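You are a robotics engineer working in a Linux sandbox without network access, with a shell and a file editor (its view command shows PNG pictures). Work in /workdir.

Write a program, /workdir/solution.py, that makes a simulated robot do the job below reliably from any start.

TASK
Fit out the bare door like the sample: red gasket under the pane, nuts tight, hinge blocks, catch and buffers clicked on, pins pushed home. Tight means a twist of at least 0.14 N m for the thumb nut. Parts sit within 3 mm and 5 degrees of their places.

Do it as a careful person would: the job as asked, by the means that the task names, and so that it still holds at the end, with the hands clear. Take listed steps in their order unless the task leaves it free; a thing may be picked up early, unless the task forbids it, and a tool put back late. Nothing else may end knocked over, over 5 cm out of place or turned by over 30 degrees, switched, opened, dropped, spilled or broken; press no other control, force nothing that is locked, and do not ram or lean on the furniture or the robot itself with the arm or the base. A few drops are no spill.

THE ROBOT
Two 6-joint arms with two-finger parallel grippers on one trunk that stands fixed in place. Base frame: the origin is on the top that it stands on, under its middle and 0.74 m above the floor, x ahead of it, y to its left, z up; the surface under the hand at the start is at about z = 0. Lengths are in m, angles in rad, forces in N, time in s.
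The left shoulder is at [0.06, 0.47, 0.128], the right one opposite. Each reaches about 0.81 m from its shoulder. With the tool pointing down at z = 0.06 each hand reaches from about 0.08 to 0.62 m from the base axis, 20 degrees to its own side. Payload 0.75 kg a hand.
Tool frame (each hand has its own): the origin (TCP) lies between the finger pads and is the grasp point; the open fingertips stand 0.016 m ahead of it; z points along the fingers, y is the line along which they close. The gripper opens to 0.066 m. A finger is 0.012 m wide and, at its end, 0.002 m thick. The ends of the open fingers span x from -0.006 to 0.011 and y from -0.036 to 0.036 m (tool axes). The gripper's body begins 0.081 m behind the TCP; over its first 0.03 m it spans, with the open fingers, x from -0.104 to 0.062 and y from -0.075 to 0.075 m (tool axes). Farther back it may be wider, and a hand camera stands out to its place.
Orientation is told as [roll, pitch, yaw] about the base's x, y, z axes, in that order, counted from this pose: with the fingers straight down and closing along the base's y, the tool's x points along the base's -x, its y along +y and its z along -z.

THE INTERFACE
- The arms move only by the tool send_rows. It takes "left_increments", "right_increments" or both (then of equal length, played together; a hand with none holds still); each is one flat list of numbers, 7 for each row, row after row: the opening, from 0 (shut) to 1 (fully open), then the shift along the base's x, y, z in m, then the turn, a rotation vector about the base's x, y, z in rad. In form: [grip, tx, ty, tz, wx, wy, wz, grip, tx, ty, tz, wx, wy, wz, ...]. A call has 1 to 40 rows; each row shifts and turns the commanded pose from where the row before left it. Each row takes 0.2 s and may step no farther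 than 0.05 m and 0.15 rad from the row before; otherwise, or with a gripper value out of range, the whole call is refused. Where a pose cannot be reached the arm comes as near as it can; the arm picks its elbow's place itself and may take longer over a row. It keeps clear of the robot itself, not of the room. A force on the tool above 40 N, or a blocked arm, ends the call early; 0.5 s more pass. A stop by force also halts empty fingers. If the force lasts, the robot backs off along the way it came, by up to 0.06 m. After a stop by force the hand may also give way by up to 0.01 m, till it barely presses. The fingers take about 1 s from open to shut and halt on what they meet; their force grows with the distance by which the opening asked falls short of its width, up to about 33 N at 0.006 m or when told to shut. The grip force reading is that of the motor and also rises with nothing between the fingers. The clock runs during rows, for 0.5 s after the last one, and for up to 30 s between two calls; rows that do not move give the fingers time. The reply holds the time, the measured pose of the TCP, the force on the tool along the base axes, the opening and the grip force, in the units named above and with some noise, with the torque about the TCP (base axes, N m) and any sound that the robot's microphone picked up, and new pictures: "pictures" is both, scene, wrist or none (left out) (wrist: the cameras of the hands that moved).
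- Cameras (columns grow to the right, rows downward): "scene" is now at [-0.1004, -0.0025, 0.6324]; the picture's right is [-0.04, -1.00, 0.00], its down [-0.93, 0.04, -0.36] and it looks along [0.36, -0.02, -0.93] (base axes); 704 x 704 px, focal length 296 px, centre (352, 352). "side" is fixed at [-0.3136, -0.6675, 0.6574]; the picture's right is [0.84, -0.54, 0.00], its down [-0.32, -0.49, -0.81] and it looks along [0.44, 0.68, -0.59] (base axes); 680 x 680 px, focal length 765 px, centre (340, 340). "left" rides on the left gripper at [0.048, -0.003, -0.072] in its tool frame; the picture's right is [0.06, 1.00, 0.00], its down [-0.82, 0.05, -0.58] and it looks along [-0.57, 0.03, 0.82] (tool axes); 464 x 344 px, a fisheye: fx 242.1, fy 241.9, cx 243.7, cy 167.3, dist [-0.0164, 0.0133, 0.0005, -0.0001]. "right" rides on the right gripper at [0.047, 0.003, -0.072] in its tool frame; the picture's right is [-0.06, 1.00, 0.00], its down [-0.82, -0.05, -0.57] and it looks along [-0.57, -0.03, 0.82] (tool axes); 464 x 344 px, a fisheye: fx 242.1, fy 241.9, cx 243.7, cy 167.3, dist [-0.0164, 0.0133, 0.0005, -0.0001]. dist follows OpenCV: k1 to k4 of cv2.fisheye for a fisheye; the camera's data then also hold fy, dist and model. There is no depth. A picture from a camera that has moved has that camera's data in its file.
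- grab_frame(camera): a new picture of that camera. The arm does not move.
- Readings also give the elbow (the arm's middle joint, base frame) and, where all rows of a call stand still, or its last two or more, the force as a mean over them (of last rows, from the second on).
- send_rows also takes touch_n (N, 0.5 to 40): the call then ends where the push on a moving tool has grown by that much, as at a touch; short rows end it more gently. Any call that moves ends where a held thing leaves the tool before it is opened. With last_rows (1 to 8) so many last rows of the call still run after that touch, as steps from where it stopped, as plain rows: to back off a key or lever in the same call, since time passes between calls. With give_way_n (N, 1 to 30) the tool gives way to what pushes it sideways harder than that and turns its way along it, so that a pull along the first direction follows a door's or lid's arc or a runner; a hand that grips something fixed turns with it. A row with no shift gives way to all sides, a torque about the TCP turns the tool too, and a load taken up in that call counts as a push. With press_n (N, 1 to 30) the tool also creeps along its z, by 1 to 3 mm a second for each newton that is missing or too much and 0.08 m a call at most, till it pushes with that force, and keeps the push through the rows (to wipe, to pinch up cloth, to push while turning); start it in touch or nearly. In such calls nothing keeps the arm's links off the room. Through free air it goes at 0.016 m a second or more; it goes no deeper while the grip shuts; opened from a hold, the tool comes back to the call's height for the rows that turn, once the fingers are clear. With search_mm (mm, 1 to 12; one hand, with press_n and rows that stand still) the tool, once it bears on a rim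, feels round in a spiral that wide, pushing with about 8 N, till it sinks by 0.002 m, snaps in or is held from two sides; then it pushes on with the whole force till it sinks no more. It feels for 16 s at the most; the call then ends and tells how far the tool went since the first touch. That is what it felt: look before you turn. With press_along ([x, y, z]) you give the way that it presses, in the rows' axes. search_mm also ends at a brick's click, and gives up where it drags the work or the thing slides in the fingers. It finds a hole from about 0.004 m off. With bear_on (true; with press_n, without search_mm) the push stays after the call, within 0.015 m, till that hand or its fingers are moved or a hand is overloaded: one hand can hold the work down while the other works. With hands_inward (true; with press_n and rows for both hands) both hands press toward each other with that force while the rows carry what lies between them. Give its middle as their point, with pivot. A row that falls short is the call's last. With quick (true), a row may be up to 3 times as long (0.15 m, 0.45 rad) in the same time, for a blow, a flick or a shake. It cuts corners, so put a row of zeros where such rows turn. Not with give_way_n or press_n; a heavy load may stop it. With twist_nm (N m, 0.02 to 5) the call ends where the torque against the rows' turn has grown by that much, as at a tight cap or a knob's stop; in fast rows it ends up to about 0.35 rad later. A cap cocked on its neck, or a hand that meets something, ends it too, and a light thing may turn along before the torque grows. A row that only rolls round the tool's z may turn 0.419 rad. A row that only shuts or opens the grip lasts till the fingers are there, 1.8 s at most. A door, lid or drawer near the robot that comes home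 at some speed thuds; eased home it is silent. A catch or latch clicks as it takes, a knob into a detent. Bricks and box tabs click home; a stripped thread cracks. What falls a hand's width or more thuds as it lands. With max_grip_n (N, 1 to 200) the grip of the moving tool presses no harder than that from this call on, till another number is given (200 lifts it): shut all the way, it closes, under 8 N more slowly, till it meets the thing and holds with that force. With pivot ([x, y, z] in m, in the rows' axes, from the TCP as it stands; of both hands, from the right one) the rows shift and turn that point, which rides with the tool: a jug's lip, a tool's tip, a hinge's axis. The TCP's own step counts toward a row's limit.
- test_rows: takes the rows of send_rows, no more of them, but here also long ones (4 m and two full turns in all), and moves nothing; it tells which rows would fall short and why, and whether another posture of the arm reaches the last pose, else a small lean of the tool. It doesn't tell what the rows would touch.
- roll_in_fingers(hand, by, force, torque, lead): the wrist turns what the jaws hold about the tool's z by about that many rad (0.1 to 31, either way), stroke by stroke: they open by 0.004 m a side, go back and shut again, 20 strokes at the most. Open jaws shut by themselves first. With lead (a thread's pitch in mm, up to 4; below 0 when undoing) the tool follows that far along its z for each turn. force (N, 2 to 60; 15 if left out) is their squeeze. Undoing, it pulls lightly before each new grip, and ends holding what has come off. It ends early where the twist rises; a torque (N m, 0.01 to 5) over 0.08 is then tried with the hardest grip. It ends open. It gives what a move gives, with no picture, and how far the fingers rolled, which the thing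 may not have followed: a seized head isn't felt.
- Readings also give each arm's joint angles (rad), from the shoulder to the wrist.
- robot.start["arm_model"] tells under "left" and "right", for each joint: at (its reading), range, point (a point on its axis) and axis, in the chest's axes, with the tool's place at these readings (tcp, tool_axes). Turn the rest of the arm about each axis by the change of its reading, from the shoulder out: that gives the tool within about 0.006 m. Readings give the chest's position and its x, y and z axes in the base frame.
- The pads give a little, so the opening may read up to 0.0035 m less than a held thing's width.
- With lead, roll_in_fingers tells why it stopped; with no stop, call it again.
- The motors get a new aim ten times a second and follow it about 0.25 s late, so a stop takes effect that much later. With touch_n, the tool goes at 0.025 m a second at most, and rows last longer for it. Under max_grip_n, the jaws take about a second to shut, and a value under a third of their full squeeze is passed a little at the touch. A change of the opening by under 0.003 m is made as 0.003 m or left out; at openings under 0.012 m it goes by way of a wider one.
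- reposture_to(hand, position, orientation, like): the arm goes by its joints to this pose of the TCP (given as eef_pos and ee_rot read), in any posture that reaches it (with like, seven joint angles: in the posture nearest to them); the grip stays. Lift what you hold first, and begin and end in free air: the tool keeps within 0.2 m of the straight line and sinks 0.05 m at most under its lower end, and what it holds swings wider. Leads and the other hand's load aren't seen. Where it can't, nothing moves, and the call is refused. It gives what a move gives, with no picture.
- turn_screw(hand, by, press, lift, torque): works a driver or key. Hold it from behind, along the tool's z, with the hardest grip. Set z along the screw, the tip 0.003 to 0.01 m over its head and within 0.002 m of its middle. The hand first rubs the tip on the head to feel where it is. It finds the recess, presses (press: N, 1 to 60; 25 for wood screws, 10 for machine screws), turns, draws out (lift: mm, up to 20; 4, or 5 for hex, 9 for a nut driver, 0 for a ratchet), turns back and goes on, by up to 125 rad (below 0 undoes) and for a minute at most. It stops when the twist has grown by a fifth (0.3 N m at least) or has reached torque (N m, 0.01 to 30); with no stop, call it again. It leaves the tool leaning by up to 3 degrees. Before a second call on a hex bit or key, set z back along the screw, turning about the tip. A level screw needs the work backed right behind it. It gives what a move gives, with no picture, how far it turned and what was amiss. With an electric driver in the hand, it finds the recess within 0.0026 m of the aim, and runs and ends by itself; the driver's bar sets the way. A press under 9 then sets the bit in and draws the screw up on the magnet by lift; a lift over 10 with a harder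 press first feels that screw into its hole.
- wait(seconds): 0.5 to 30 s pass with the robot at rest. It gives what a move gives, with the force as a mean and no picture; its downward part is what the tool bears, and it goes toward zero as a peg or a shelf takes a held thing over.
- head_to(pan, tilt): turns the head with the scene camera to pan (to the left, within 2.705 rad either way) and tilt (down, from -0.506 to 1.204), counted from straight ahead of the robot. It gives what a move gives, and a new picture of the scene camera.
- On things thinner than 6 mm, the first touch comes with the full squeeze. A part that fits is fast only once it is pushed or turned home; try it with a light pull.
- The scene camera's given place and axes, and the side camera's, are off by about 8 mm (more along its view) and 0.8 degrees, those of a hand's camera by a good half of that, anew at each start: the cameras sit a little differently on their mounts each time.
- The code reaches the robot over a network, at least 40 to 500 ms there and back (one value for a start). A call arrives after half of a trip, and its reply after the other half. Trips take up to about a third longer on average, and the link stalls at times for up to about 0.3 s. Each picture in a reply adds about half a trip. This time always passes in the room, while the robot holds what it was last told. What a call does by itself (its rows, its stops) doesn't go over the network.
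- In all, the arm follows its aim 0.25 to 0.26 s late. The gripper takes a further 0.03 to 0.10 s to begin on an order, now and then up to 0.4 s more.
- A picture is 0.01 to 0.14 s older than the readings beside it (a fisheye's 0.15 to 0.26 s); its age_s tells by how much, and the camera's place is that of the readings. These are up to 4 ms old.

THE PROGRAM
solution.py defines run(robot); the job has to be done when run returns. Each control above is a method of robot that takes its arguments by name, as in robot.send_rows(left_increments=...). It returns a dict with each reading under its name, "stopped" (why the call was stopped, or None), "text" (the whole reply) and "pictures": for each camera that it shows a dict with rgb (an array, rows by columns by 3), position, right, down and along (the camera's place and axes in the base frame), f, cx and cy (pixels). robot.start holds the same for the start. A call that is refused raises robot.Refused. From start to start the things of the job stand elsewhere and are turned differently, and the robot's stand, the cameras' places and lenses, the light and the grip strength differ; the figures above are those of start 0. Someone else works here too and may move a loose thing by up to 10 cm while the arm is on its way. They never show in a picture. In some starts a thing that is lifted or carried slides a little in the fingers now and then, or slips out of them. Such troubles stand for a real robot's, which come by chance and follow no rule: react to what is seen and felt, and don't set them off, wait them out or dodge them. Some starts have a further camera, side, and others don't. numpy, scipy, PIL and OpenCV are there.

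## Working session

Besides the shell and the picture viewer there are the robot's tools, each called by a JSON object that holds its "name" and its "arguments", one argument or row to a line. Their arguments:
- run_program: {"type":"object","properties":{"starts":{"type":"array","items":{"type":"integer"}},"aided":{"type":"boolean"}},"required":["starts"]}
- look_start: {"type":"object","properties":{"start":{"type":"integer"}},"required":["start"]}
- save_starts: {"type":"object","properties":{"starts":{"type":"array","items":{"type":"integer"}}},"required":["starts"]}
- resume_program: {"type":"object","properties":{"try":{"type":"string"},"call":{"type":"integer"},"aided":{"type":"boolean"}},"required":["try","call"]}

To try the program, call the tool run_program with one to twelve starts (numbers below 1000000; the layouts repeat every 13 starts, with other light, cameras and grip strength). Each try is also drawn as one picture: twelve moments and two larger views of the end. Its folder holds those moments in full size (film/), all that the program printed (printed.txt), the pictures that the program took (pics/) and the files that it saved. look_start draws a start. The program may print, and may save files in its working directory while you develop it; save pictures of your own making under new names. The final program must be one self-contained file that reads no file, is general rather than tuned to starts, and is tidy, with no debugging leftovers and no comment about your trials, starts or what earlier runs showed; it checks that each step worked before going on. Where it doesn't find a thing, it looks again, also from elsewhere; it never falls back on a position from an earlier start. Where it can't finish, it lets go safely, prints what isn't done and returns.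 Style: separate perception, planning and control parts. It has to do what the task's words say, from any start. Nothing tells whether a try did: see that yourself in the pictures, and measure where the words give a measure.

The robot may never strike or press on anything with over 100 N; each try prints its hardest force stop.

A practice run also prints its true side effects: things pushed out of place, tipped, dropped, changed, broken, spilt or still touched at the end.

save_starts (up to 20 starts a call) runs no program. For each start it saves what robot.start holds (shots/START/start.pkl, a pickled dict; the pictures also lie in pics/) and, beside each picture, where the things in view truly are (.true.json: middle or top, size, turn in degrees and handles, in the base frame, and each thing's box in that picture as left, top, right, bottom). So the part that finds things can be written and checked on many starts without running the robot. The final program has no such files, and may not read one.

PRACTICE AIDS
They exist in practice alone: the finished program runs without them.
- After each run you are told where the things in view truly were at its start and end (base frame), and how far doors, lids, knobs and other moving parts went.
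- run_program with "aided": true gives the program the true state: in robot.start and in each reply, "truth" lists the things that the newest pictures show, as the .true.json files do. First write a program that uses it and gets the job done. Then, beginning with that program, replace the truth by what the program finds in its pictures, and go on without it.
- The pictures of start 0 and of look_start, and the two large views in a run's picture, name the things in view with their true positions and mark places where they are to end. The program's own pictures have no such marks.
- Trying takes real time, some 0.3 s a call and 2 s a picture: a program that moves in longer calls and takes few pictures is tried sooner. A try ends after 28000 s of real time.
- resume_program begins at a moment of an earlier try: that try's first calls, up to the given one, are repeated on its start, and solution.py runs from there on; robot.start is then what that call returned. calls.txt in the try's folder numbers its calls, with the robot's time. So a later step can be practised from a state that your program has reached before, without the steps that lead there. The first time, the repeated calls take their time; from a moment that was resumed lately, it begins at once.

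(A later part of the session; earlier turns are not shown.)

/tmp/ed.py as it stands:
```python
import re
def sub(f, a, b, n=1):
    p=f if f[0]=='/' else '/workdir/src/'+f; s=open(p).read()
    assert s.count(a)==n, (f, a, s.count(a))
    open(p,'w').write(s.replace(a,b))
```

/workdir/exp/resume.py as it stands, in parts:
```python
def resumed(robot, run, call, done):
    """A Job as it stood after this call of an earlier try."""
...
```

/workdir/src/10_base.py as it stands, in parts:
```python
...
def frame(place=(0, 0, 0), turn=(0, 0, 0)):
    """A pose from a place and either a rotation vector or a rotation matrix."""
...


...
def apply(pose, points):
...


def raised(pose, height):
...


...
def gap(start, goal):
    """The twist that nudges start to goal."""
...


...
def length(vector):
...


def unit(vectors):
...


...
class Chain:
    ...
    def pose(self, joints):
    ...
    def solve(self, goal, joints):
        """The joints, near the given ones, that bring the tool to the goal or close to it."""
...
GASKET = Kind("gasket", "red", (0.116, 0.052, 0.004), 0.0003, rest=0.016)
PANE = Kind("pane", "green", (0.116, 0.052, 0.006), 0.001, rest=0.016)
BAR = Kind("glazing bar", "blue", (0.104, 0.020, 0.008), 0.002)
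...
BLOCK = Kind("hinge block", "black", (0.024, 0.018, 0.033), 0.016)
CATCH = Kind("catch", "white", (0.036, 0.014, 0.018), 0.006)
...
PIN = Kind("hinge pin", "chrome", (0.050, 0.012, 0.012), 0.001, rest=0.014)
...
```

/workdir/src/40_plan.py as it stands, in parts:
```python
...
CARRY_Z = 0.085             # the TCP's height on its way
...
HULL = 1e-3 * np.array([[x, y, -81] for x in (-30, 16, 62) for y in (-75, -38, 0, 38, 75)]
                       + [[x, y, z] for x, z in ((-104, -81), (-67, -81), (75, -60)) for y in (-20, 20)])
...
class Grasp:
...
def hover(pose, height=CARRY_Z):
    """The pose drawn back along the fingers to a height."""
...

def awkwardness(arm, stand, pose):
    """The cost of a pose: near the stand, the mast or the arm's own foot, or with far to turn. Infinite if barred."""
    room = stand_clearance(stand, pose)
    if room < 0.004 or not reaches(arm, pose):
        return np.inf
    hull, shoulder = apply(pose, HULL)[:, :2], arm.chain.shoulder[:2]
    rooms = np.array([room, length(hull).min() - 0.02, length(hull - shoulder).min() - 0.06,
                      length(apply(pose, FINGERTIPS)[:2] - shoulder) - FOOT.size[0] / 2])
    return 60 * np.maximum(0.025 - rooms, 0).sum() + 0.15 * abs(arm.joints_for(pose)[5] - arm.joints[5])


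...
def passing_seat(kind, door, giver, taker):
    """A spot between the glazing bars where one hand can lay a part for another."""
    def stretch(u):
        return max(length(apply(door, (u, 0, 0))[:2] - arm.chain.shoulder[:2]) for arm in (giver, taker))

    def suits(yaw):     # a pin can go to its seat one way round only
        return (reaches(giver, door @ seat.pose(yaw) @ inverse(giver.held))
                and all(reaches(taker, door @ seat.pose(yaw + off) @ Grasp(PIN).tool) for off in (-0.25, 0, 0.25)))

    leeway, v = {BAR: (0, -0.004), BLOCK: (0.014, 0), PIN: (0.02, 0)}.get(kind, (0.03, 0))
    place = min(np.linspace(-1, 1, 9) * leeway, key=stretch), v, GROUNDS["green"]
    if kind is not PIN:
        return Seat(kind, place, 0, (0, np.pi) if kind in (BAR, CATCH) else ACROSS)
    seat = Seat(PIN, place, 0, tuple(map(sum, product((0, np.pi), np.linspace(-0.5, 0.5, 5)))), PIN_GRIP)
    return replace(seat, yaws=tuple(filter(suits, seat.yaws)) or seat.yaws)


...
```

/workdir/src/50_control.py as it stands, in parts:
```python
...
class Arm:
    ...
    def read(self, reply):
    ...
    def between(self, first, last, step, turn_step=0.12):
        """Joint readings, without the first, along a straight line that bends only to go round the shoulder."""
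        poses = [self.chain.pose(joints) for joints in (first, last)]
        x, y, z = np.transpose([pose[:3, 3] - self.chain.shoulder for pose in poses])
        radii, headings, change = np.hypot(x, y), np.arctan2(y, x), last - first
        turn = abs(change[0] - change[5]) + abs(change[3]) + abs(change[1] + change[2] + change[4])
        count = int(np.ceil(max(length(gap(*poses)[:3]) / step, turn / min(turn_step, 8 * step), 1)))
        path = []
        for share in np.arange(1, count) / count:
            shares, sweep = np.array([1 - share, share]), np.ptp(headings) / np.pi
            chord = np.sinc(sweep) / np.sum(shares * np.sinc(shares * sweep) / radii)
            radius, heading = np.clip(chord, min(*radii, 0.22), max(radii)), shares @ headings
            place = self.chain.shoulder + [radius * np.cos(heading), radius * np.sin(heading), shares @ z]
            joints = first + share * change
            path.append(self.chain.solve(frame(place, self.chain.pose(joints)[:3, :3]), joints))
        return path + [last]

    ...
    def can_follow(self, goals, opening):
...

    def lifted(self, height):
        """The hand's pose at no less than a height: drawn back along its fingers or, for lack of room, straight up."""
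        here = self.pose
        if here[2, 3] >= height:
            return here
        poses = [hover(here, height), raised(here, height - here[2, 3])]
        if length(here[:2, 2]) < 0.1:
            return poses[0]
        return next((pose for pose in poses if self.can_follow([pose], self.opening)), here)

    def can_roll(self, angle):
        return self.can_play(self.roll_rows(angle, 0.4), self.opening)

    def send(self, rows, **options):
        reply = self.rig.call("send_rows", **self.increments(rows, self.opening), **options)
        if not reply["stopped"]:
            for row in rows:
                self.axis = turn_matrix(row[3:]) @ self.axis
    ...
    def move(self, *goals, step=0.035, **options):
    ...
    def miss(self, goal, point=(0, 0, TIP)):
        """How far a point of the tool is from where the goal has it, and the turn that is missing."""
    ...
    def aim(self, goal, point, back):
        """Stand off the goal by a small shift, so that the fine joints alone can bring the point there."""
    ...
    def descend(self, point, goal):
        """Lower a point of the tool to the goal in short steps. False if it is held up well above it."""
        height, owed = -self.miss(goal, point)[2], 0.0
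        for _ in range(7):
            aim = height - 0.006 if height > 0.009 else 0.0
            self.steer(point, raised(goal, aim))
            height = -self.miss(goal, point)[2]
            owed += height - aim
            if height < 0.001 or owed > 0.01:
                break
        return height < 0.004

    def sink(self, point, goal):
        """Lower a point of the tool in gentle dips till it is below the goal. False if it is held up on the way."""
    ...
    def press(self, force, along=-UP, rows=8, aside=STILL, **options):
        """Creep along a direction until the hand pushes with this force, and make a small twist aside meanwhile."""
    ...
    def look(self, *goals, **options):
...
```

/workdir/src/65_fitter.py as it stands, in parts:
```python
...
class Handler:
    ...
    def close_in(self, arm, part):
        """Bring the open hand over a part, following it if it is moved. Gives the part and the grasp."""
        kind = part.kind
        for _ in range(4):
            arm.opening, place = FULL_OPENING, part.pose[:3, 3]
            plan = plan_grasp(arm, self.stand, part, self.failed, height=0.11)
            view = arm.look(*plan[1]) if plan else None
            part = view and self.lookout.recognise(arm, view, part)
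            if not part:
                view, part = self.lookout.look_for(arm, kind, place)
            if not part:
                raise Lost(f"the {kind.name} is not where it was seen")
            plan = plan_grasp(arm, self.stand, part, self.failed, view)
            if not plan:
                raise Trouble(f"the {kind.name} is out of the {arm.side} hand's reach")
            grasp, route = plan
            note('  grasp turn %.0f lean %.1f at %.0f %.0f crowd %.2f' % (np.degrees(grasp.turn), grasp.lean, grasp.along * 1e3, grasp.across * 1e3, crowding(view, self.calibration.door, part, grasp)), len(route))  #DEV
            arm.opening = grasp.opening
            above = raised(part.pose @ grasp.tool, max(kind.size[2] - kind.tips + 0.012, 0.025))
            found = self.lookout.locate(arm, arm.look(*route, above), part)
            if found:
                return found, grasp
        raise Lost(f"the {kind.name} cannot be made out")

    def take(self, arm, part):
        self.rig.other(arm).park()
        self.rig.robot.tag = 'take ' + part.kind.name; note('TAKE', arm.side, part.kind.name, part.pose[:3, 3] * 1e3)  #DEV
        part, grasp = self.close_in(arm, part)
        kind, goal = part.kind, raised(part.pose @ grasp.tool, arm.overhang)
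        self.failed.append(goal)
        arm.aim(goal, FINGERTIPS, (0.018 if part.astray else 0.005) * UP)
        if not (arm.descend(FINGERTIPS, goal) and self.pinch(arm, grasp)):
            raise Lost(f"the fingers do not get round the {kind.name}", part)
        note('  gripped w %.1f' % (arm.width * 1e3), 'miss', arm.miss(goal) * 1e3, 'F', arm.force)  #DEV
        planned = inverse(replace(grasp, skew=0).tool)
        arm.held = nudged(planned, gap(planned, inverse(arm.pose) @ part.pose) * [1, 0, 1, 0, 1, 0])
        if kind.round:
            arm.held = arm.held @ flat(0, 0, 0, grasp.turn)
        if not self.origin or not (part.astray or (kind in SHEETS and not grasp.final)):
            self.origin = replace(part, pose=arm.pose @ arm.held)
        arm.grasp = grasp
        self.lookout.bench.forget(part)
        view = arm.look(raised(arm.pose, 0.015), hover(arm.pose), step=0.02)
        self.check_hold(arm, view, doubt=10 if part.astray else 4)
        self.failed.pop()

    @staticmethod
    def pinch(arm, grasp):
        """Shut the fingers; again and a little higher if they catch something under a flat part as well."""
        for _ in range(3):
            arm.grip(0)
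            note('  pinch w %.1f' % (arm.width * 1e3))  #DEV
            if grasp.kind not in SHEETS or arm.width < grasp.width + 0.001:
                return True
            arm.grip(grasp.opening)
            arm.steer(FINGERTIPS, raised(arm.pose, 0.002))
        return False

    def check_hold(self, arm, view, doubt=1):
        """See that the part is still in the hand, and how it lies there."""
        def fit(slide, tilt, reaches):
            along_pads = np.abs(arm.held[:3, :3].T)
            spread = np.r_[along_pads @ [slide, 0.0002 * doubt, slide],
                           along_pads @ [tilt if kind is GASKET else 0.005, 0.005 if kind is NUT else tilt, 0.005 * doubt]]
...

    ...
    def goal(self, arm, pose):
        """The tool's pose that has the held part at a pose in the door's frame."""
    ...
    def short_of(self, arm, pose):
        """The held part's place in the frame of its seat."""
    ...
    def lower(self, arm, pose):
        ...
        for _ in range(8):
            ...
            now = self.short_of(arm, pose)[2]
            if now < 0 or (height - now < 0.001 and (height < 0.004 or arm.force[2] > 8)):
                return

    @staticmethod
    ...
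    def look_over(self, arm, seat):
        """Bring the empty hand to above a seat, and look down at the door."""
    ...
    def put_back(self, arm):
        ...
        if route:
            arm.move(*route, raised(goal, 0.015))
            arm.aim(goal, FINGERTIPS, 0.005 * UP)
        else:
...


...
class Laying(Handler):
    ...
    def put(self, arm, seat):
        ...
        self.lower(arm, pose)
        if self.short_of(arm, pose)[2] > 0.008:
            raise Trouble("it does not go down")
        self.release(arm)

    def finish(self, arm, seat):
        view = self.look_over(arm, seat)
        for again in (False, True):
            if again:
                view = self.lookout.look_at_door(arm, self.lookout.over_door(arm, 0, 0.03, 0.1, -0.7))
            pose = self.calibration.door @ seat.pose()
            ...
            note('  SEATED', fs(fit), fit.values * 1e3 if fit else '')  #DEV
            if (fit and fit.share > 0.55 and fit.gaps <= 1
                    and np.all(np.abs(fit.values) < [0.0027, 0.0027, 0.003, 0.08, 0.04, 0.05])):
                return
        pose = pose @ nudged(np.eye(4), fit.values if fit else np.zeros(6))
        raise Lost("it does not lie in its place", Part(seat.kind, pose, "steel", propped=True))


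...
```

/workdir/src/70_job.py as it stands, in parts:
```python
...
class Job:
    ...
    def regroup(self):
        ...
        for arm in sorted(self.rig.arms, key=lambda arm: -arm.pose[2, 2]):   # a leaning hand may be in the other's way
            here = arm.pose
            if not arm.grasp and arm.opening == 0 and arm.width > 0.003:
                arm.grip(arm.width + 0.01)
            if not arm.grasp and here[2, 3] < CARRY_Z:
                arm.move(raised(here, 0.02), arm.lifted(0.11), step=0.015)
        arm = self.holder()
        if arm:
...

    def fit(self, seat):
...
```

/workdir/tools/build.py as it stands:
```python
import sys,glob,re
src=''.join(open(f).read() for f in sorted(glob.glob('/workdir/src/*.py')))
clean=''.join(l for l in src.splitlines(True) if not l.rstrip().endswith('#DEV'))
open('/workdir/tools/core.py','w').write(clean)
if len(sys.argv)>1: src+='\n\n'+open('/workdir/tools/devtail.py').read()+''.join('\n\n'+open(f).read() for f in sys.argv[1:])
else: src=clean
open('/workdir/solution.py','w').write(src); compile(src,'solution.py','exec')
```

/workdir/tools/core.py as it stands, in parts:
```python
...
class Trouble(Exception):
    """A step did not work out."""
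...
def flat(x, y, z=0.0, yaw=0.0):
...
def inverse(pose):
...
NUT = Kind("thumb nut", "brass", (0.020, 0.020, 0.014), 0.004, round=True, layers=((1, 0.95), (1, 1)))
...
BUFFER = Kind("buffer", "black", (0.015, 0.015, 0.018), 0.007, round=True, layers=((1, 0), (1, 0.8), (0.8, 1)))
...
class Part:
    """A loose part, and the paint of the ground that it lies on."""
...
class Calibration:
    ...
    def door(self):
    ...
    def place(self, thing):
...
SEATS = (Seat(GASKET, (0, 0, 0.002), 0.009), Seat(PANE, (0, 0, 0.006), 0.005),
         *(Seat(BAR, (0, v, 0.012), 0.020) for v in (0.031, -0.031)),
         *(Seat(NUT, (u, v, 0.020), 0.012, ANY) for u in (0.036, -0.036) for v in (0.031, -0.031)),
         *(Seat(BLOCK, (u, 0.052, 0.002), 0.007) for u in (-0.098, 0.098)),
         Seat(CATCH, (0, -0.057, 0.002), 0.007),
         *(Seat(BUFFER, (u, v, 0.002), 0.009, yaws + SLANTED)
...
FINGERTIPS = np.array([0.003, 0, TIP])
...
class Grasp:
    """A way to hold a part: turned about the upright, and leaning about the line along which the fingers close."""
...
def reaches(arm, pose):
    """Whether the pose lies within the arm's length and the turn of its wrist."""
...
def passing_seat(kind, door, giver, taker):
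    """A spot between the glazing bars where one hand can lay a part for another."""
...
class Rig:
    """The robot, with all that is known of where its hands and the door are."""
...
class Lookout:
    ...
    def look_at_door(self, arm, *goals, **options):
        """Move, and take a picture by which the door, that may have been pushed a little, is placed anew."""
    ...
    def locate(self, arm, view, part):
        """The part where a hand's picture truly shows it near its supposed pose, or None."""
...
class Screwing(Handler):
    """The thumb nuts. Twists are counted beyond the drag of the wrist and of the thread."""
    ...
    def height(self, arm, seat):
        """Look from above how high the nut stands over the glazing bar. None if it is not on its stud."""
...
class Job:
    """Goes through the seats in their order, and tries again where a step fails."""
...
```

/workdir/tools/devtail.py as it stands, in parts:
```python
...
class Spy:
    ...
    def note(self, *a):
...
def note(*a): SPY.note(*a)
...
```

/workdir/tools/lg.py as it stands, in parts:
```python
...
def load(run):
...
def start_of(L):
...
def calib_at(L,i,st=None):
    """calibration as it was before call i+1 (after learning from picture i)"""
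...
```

```bash
cd /workdir && cat > /tmp/e.py <<'EOF'
import sys; sys.path.insert(0,'/tmp')
from ed import sub
sub('10_base.py','(0.116, 0.052, 0.006), 0.001, rest','(0.116, 0.052, 0.006), 0.002, rest')
# passing spot
sub('40_plan.py','''    def stretch(u):
        return max(length(apply(door, (u, 0, 0))[:2] - arm.chain.shoulder[:2]) for arm in (giver, taker))
''','''    def stretch(u):
        spans = [length(apply(door, (u, 0, 0))[:2] - arm.chain.shoulder[:2]) for arm in (giver, taker)]
        return max(*spans, 0.545) + 0.1 * abs(u)
''')
sub('40_plan.py','''    leeway, v = {BAR: (0, -0.004), BLOCK: (0.014, 0), PIN: (0.02, 0)}.get(kind, (0.03, 0))
''','''    leeway, v = {BAR: (0, -0.004), CATCH: (0.03, 0), PIN: (0.028, 0)}.get(kind, (0.04, 0))
''')
sub('40_plan.py','''def awkwardness(arm, stand, pose):''','''def mast_clearance(pose):
    """How far the hand keeps from the axis of the robot's mast."""
    return length(apply(pose, HULL)[:, :2]).min()


def awkwardness(arm, stand, pose):''')
sub('40_plan.py','''    hull, shoulder = apply(pose, HULL)[:, :2], arm.chain.shoulder[:2]
    rooms = np.array([room, length(hull).min() - 0.02, length(hull - shoulder).min() - 0.06,
''','''    shoulder = arm.chain.shoulder[:2]
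    rooms = np.array([room, mast_clearance(pose) - 0.02, length(apply(pose, HULL)[:, :2] - shoulder).min() - 0.06,
''')
# mast bulge
sub('50_control.py','''along a straight line that bends only to go round the shoulder."""''','''along a line that bends only to go round the shoulder or the mast."""''')
sub('50_control.py','''        path = []
        for share in np.arange(1, count) / count:''','''        rooms, across = np.array([mast_clearance(pose) for pose in poses]), length(gap(*poses)[:2])
        path = []
        for share in np.arange(1, count) / count:''')
sub('50_control.py','''            path.append(self.chain.solve(frame(place, self.chain.pose(joints)[:3, :3]), joints))
''','''            pose = frame(place, self.chain.pose(joints)[:3, :3])
            room = min(0.05, *(rooms + 0.3 * across * shares[::-1])) - 0.003
            for _ in range(8):
                pose[:2, 3] += unit(place[:2]) * max(room - mast_clearance(pose), 0)
            path.append(self.chain.solve(pose, joints))
''')
# descend
sub('50_control.py','''            height = -self.miss(goal, point)[2]
            owed += height - aim
            if height < 0.001 or owed > 0.01:
                break
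        return height < 0.004
''','''            height = -self.miss(goal, point)[2]
            owed += height - aim
            note('    descend %.1f' % (height * 1e3), 'F', self.force)  #DEV
            if -0.0015 < height < 0.001 or owed > 0.01 or (self.force[2] > 12 and height > aim):
                break
        return height < 0.004
''')
# way up
sub('50_control.py','''    def lifted(self, height):
        """The hand's pose at no less than a height: drawn back along its fingers or, for lack of room, straight up."""
        here = self.pose
        if here[2, 3] >= height:
            return here
        poses = [hover(here, height), raised(here, height - here[2, 3])]
        if length(here[:2, 2]) < 0.1:
            return poses[0]
        return next((pose for pose in poses if self.can_follow([pose], self.opening)), here)
''','''    def lifted(self, height):
        """The hand's pose at no less than a height: drawn back along its fingers, or as there is room."""
        here = self.pose
        if here[2, 3] >= height:
            return here
        if length(here[:2, 2]) < 0.1 and mast_clearance(here) > 0.03:
            return hover(here, height)
        above = raised(here, height - here[2, 3])
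        asides = [0.04 * np.r_[unit(here[:2, 3] - post), 0] for post in (0, self.chain.shoulder[:2])]
        poses = [hover(here, height), above] + [frame(aside) @ above for aside in asides]
        return next((pose for pose in poses if self.can_follow([pose], self.opening)), here)

    def rising(self, height=CARRY_Z):
        """The way up to a height. It begins straight up, and the shorter so the more the hand leans."""
        here = self.pose
        return [raised(here, 0.015 if length(here[:2, 2]) < 0.1 else 0.004), self.lifted(height)]
''')
EOF
python3 /tmp/e.py; grep -n "raised(arm.pose, 0.0[12]\|raised(here, 0.02)" src/*.py | cut -c1-170
```

```text
src/65_fitter.py:71:        view = arm.look(raised(arm.pose, 0.015), hover(arm.pose), step=0.02)
src/65_fitter.py:162:        arm.move(raised(arm.pose, 0.012), step=0.006)
src/65_fitter.py:188:        route = [raised(here, 0.02)] * int(here[2, 3] < 0.07) + [arm.lifted(0.09)]
src/65_fitter.py:204:        arm.move(raised(arm.pose, 0.02), hover(arm.pose), step=0.012)
src/65_fitter.py:218:        arm.move(raised(arm.pose, 0.02), hover(arm.pose), step=0.012)
src/65_fitter.py:287:            arm.move(raised(arm.pose, 0.015), hover(arm.pose), step=0.015)
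src/65_fitter.py:383:            arm.move(raised(arm.pose, 0.02), step=0.008)
src/65_fitter.py:525:        arm.move(raised(arm.pose, 0.018), step=0.009)
src/70_job.py:84:                arm.move(raised(here, 0.02), arm.lifted(0.11), step=0.015)
src/70_job.py:88:            self.handler.check_hold(arm, arm.look(raised(arm.pose, 0.01), arm.lifted(0.1), step=0.015))
```

```bash
cd /workdir && cat > /tmp/e.py <<'EOF'
import sys; sys.path.insert(0,'/tmp')
from ed import sub
sub('50_control.py','''self.can_follow([pose], self.opening)), here)''','''self.can_follow([pose], self.opening)), poses[0])''')
f='65_fitter.py'
sub(f,'''arm.look(raised(arm.pose, 0.015), hover(arm.pose), step=0.02)''','''arm.look(*arm.rising(), step=0.02)''')
sub(f,'''arm.move(raised(arm.pose, 0.02), hover(arm.pose), step=0.012)''','''arm.move(*arm.rising(), step=0.012)''',2)
sub(f,'''arm.move(raised(arm.pose, 0.015), hover(arm.pose), step=0.015)''','''arm.move(*arm.rising(), step=0.015)''')
sub(f,'''            arm.opening = grasp.opening
            above = raised(part.pose @ grasp.tool, max(kind.size[2] - kind.tips + 0.012, 0.025))
            found = self.lookout.locate(arm, arm.look(*route, above), part)
''','''            arm.opening, goal = grasp.opening, part.pose @ grasp.tool
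            self.failed.append(goal)
            above = hover(goal, goal[2, 3] + max(kind.size[2] - kind.tips + 0.012, 0.025))
            found = self.lookout.locate(arm, arm.look(*route, above), part)
''')
sub(f,'''        self.failed.append(goal)
        arm.aim(goal, FINGERTIPS, (0.018''','''        arm.aim(goal, FINGERTIPS, (0.018''')
sub(f,'''            arm.move(*route, raised(goal, 0.015))
''','''            arm.move(*route, hover(goal, goal[2, 3] + 0.015))
''')
sub(f,'''            if now < 0 or (height - now < 0.001 and (height < 0.004 or arm.force[2] > 8)):
                return
''','''            if now < 0 or arm.force[2] > 18 or (height - now < 0.001 and (height < 0.004 or arm.force[2] > 8)):
                break
        if arm.force[2] > 18:
            arm.press(5)
''')
sub(f,'''        if self.short_of(arm, pose)[2] > 0.008:
            raise Trouble("it does not go down")
''','''        along, _, height = self.short_of(arm, pose)
        if height > (0.008 if abs(along) < 0.0016 else 0.0012):     # it may have slid off onto a guide
            raise Trouble("it does not go down")
''')
sub(f,'''            if (fit and fit.share > 0.55 and fit.gaps <= 1
                    and np.all(np.abs(fit.values) < [0.0027, 0.0027, 0.003, 0.08, 0.04, 0.05])):
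                return
''','''            if fit and fit.share > 0.55 and fit.gaps <= 1 and self.beds(seat.kind, fit.values):
                return
''')
sub(f,'''    def finish(self, arm, seat):
        view = self.look_over(arm, seat)
        for again in (False, True):
            if again:
                view = self.lookout.look_at_door(arm, self.lookout.over_door''','''    @staticmethod
    def beds(kind, twist):
        """Whether a part that is seen this far off its seat lies flat between its guides."""
        play = 0.0027 if kind is BAR else 0.0017
        higher_end = twist[2] + abs(twist[4]) * kind.size[0] / 2
        return higher_end < 0.0022 and np.all(np.abs(twist) < [play, play, 0.0045, 0.08, 0.07, 0.05])

    def finish(self, arm, seat):
        view = self.look_over(arm, seat)
        for again in (False, True):
            if again:
                view = self.lookout.look_at_door(arm, self.lookout.over_door''')
f='70_job.py'
sub(f,'''            here = arm.pose
            if not arm.grasp and arm.opening == 0''','''            if not arm.grasp and arm.opening == 0''')
sub(f,'''            if not arm.grasp and here[2, 3] < CARRY_Z:
                arm.move(raised(here, 0.02), arm.lifted(0.11), step=0.015)
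''','''            if not arm.grasp and arm.pose[2, 3] < CARRY_Z:
                arm.move(arm.lifted(0.11), step=0.015)
''')
sub(f,'''arm.look(raised(arm.pose, 0.01), arm.lifted(0.1), step=0.015)''','''arm.look(arm.lifted(0.1), step=0.015)''')
EOF
python3 /tmp/e.py; cat exp/resume.py exp/r1.py; grep -n "TAKE\|SEATED" runs/026_start109/notes.txt | head -12 | cut -c1-100; ./py - <<'EOF'
import sys; sys.path.insert(0,'/workdir/tools')
from lg import *
print(open('/workdir/runs/026_start109/calls.txt').read().split('\n')[195:212])
EOF
```

```text
def resumed(robot, run, call, done):
    """A Job as it stood after this call of an earlier try."""
    global SPY
    import glob
    L = []; f = open(f'/workdir/runs/{run}/log.pkl', 'rb')
    while True:
        try: L.append(pickle.load(f))
        except Exception: break
    files = sorted(glob.glob(f'/workdir/runs/{run}/pics/*.png'), key=lambda p: int(os.path.basename(p).split('_')[0]))
    by, cnt = {}, {}
    for p in files: by.setdefault(os.path.basename(p)[:-4].split('_')[1], []).append(p)
    scenes = []
    for e in L:
        for k, v in e['r']['pictures'].items():
            i = cnt.get(k, 0); cnt[k] = i + 1
            if e['n'] == 0 or (k == 'scene' and not scenes):
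                v['rgb'] = cv2.imread(by[k][i])[..., ::-1]
                if e['n']: scenes.append(v)
    now = robot.start
    SPY = Spy(robot); SPY.start = L[0]['r']
    rig = Rig(SPY); SPY.rig = rig
    pre = L[call + 1]['pre']; c = rig.calibration
    last = next(e['r'] for e in L[call::-1] if 'left_eef_pos' in e['r'])
    notes = open(f'/workdir/runs/{run}/notes.txt').read()
    kinds = {k.name: k for k in KINDS}
    for arm in rig.arms:
        arm.joints = None; arm.read(now if 'left_eef_pos' in now else last); arm.slack = pre['slack'][arm.side]
        arm.overhang = float(re.search(r'OVERHANG %s (\S+)' % arm.side, notes).group(1)) / 1e3
        arm.axis = arm.chain.pose(arm.joints + arm.slack + arm.SAG)[:3, 2]
        arm.opening = FULL_OPENING * next(e['kw'][arm.side + '_increments'][-7] for e in L[call::-1] if e['name'] == 'send_rows' and arm.side + '_increments' in e['kw'])
        if pre['held'][arm.side]:
            arm.grasp, arm.held = Grasp(kinds[pre['held'][arm.side][0]]), pre['held'][arm.side][1]
    c.state, c.covariance, c.window_open = pre['state'].copy(), pre['cov'].copy(), pre['window']
    rig.done = [SEATS[i] for i in done]
    first = next(e['pre'] for e in L if e.get('tag', '').startswith('take'))
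    lookout = Lookout.__new__(Lookout); lookout.rig, lookout.calibration = rig, c
    lookout.bench = Bench(scenes[0], flat(*first['state'][38:40], 0, first['state'][40]), [arm.chain.foot for arm in rig.arms])
    job = Job.__new__(Job); job.rig, job.calibration, job.lookout = rig, c, lookout
    job.handler, job.wanted, job.misses = None, None, []
    return job


def guarded(body):
    def run(robot):
        try:
            body(robot)
        except Exception:
            note(traceback.format_exc())
        note('END')
    return run
@guarded
def run(robot):
    job = resumed(robot, '021_start53', 104, (0, 1, 2))
    job.lookout.bench.parts = [p for p in job.lookout.bench.parts if p.kind is not BAR or p.pose[0, 3] > 0.08]
    Job.TRIES = 3
    job.rig.arms[1].move(job.rig.arms[1].lifted(0.1))
    job.fit(SEATS[3])
25:[43 94s] TAKE left gasket [ 166.5  233.6   16.0]
44:[61 127s]   SEATED sur 0 share 0.99 66/66 30/30 58/59 8/9 [-0.2  0.4 -0.2 -7.1  1.6 -1.1]
45:[61 127s] TAKE left pane [ 249.9  234.9   16.0]
63:[78 155s]   SEATED sur 1 share 0.87 61/66 28/30 66/66 12/30 [-1.2 -0.4 -0.6 -4.0 -0.5  1.5]
64:[78 155s] TAKE left glazing bar [  69.6  195.7    0.0]
84:[97 186s]   SEATED sur 2 share 0.92 132/148 28/28 147/148 18/28 [  0.5   0.3  -2.0  21.6 -16.1  -
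85:[97 186s] TAKE left glazing bar [ -7.0 269.8   0.0]
105:[117 220s]   SEATED sur 1 share 0.99 146/148 50/50 148/148 26/28 [ 0.3  0.1 -0.9  7.3 14.4 -2.6]
106:[118 227s] TAKE right thumb nut [  12.0 -214.0    0.0]
167:[202 400s]   SEATED turns 6.09 twists [ 223.3]
168:[202 400s] TAKE right thumb nut [  28.0 -112.5    0.0]
176:[228 421s] TAKE right thumb nut [  28.0 -112.5    0.0]
['196 392.1 s send_rows', '197 393.3 s send_rows', '198 394.4 s send_rows', '199 395.3 s send_rows', '200 396.4 s send_rows', '201 397.5 s send_rows', '202 399.7 s send_rows', '203 401.1 s test_rows', '204 404.4 s send_rows', '205 405.0 s test_rows', '206 406.8 s send_rows', '207 407.2 s test_rows', '208 408.8 s send_rows', '209 409.4 s test_rows', '210 409.6 s test_rows', '211 409.9 s test_rows', '212 410.1 s test_rows']
```

```bash
cd /workdir && cat > exp/r1.py <<'EOF'
@guarded
def run(robot):
    job = resumed(robot, '026_start109', 208, (0, 1, 2, 3, 4))
    job.lookout.bench.parts = [Part(NUT, flat(0.036, -0.044), "mat")]
    Job.TRIES = 4
    Screwing.finish = lambda *a: None
    job.fit(SEATS[5])
EOF
python3 tools/build.py exp/resume.py exp/r1.py && ./py - <<'EOF'
import sys; sys.path.insert(0,'/workdir/tools')
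from lg import *
L=load('026_start107'); st=start_of(L); C=calib_at(L,573,st)
class R: 
    start=st
rig=Rig(R()); rig.calibration.state=C.state
a,b=rig.arms; a.held=L[574]['pre']['held']['right'][1]
for kind in (BLOCK,BUFFER,NUT,CATCH,PIN):
    a.held=inverse(Grasp(kind).tool)
    s=passing_seat(kind,C.door,a,b); print(kind.name,np.array(s.place)*1e3,[(bool(reaches(a,C.door@s.pose(y)@inverse(a.held))),int(1e3*length((C.door@s.pose(y)@inverse(a.held))[:2,3]-a.chain.shoulder[:2]))) for y in s.yaws])
EOF
```

```text
hinge block [ 40.0   0.0  12.0] [(True, 542), (True, 542)]
buffer [ 40.0   0.0  12.0] [(True, 542), (True, 542)]
thumb nut [ 40.0   0.0  12.0] [(True, 542), (True, 542)]
catch [ 30.0   0.0  12.0] [(True, 552), (True, 552)]
hinge pin [ 28.0   0.0  12.0] [(True, 556), (True, 557), (True, 551), (True, 551)]
```

{"name": "resume_program", "arguments": {
  "try": "runs/026_start109",
  "call": 208
}}

```text
start 109: the program ran to its end; ended at 617 s after 635 calls; force stops 0; side effects: none; picture: runs/027_start109/film.png
truly, at the start (base frame, m): bare housing door middle [0.158, -0.026, 0.016], turned -102.0 degrees; window gasket middle [0.163, 0.233, 0.018], turned -89.0 degrees; laser window pane middle [0.247, 0.234, 0.019], turned -89.0 degrees; glazing bar middle [-0.01, 0.268, 0.004], turned -103.0 degrees; glazing bar middle [0.066, 0.194, 0.004], turned -116.0 degrees; hinge pin middle [0.239, -0.252, 0.02], turned 99.0 degrees; hinge pin middle [0.279, -0.259, 0.02], turned 87.0 degrees; thumb nut middle [0.027, -0.113, 0.007], turned -99.0 degrees; thumb nut middle [0.01, -0.215, 0.007], turned -74.0 degrees; thumb nut middle [0.046, -0.283, 0.007], turned -98.0 degrees; thumb nut middle [0.044, -0.34, 0.007], turned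 -54.0 degrees; hinge block middle [0.137, -0.194, 0.016], turned -62.0 degrees; hinge block middle [0.185, -0.303, 0.016], turned -100.0 degrees; magnetic catch middle [0.149, -0.367, 0.009], turned -80.0 degrees; rubber buffer middle [0.052, -0.194, 0.009], turned -73.0 degrees; rubber buffer middle [0.039, -0.149, 0.009], turned -84.0 degrees
truly, at the end (base frame, m): bare housing door middle [0.158, -0.026, 0.016], turned -102.0 degrees; window gasket middle [0.158, -0.026, 0.004], turned -102.0 degrees; laser window pane middle [0.158, -0.025, 0.009], turned -102.0 degrees; glazing bar middle [0.128, -0.02, 0.016], turned -102.0 degrees; glazing bar middle [0.188, -0.033, 0.016], turned -102.0 degrees; hinge pin middle [0.239, -0.252, 0.02], turned 99.0 degrees; hinge pin middle [0.279, -0.259, 0.02], turned 87.0 degrees; thumb nut middle [0.038, -0.042, 0.007], turned -89.0 degrees; thumb nut middle [0.181, -0.068, 0.027], turned 18.0 degrees; thumb nut middle [0.046, -0.283, 0.007], turned -98.0 degrees; thumb nut middle [0.044, -0.34, 0.007], turned -54.0 degrees; hinge block middle [0.137, -0.194, 0.016], turned -62.0 degrees; hinge block middle [0.185, -0.303, 0.016], turned -100.0 degrees; magnetic catch middle [0.149, -0.367, 0.009], turned -80.0 degrees; rubber buffer middle [0.052, -0.194, 0.009], turned -73.0 degrees; rubber buffer middle [0.039, -0.149, 0.009], turned -84.0 degrees
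The thumb nut at (36, -31) mm on the door: the fingers do not get round the thumb nut.
The thumb nut at (36, -31) mm on the door: the fingers do not get round the thumb nut.
The thumb nut at (36, -31) mm on the door: the thumb nut is out of the right hand's reach.
The thumb nut at (36, -31) mm on the door: the fingers do not get round the thumb nut.
```

```bash
cd /workdir; ls; wc -l src/*; cat runs/027_start109/notes.txt | tail -60; cat runs/027_start109/printed.txt | tail -20
```

```text
exp
old
pics
py
runs
shots
solution.py
src
start0
tools
view
   226 src/10_base.py
   292 src/20_view.py
   124 src/30_calib.py
   188 src/35_parts.py
   268 src/40_plan.py
   312 src/50_control.py
   173 src/60_skills.py
   561 src/65_fitter.py
   136 src/70_job.py
  2280 total
[0 409s] TAKE right thumb nut [ 36.0 -44.0   0.0]
[82 434s]   locate thumb nut mat sur 0 share 0.88 8/8 9/9 8/8 6/8 5/8 [ 0.5 -0.4  0.0  0.0  0.0 -0.0]
[99 434s]   grasp turn 210 lean 0.6 at 0 0 crowd 0.02 1
[100 444s]   locate thumb nut mat sur 0 share 0.82 8/8 6/6 9/9 8/8 9/9 7/8 3/8 4/10 [-0.8  1.6  0.0  0.0  0.0  0.0]
[101 445s]   > send_rows  right hand out of reach, approached as far as the arm can: row 2 (row 2: the arm would meet the robot's body; short by 0.008 m and 0.0 rad)
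[102 446s]   > send_rows  right hand out of reach, approached as far as the arm can: row 1 (row 1: the arm would meet the robot's body; short by 0.009 m and 0.0 rad)
[103 447s]   > send_rows  right hand out of reach, approached as far as the arm can: row 1 (row 1: the arm would meet the robot's body; short by 0.009 m and 0.0 rad)
[104 448s]     descend 20.2 F [-0.2 -2.1  0.9]
[105 450s]     descend 20.2 F [ 0.0 -1.9  1.1]
[105 450s] TROUBLE the fingers do not get round the thumb nut
[107 452s] TAKE right thumb nut [ 40.9 -41.7   0.0]
[231 489s]   locate thumb nut mat sur 0 share 1.00 8/8 5/5 3/3 7/7 8/8 10/10 [ 0.2 -1.0  0.0  0.0  0.0  0.0]
[272 489s]   grasp turn 60 lean -0.6 at 0 0 crowd 0.02 1
[273 506s]   locate thumb nut mat sur 0 share 0.85 7/7 1/1 3/3 6/6 9/12 7/10 [-0.6  0.6  0.0  0.0  0.0  0.0]
[274 508s]   > send_rows  right hand out of reach, approached as far as the arm can: row 3 (row 3: the arm would meet the robot's body; short by 0.009 m and 0.0 rad)
[275 508s]   > send_rows  right hand out of reach, approached as far as the arm can: row 1 (row 1: the arm would meet the robot's body; short by 0.006 m and 0.0 rad)
[276 509s]   > send_rows  right hand out of reach, approached as far as the arm can: row 1 (row 1: the arm would meet the robot's body; short by 0.006 m and 0.0 rad)
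[277 511s]     descend 14.1 F [-0.6 -2.7  1.4]
[278 513s]     descend 14.2 F [-0.1 -2.9  0.9]
[278 513s] TROUBLE the fingers do not get round the thumb nut
[280 515s] TAKE right thumb nut [ 41.2 -42.3   0.0]
[404 549s]   locate thumb nut mat sur 0 share 1.00 8/8 9/9 5/5 8/8 10/10 [ 0.2 -0.4  0.0  0.0  0.0  0.0]
[484 549s] TROUBLE the thumb nut is out of the right hand's reach
[484 549s] TAKE right thumb nut [ 41.2 -42.3   0.0]
[566 592s]   locate thumb nut mat sur 0 share 0.97 8/8 9/9 7/7 6/6 9/10 [ 0.1 -0.1  0.0  0.0  0.0  0.0]
[631 592s]   grasp turn 90 lean -0.6 at 0 0 crowd 0.00 1
[632 612s]   locate thumb nut mat sur 0 share 0.85 6/6 3/3 1/1 5/5 10/10 8/14 [-1.2  0.9  0.0  0.0  0.0 -0.0]
[634 615s]     descend 5.5 F [-0.8 -4.3  1.9]
[635 617s]     descend 4.5 F [-0.7 -3.7  1.9]
[635 617s] TROUBLE the fingers do not get round the thumb nut
[635 617s] Traceback (most recent call last):
  File "solution.py", line 2382, in run
    body(robot)
    ~~~~^^^^^^^
  File "solution.py", line 2395, in run
    job.fit(SEATS[5])
    ~~~~~~~^^^^^^^^^^
  File "solution.py", line 2257, in fit
    raise Trouble(f"the {seat} could not be fitted")
<run_path>.Trouble: the thumb nut at (36, -31) mm on the door could not be fitted

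[635 617s] END
The thumb nut at (36, -31) mm on the door: the fingers do not get round the thumb nut.
The thumb nut at (36, -31) mm on the door: the fingers do not get round the thumb nut.
The thumb nut at (36, -31) mm on the door: the thumb nut is out of the right hand's reach.
The thumb nut at (36, -31) mm on the door: the fingers do not get round the thumb nut.
```

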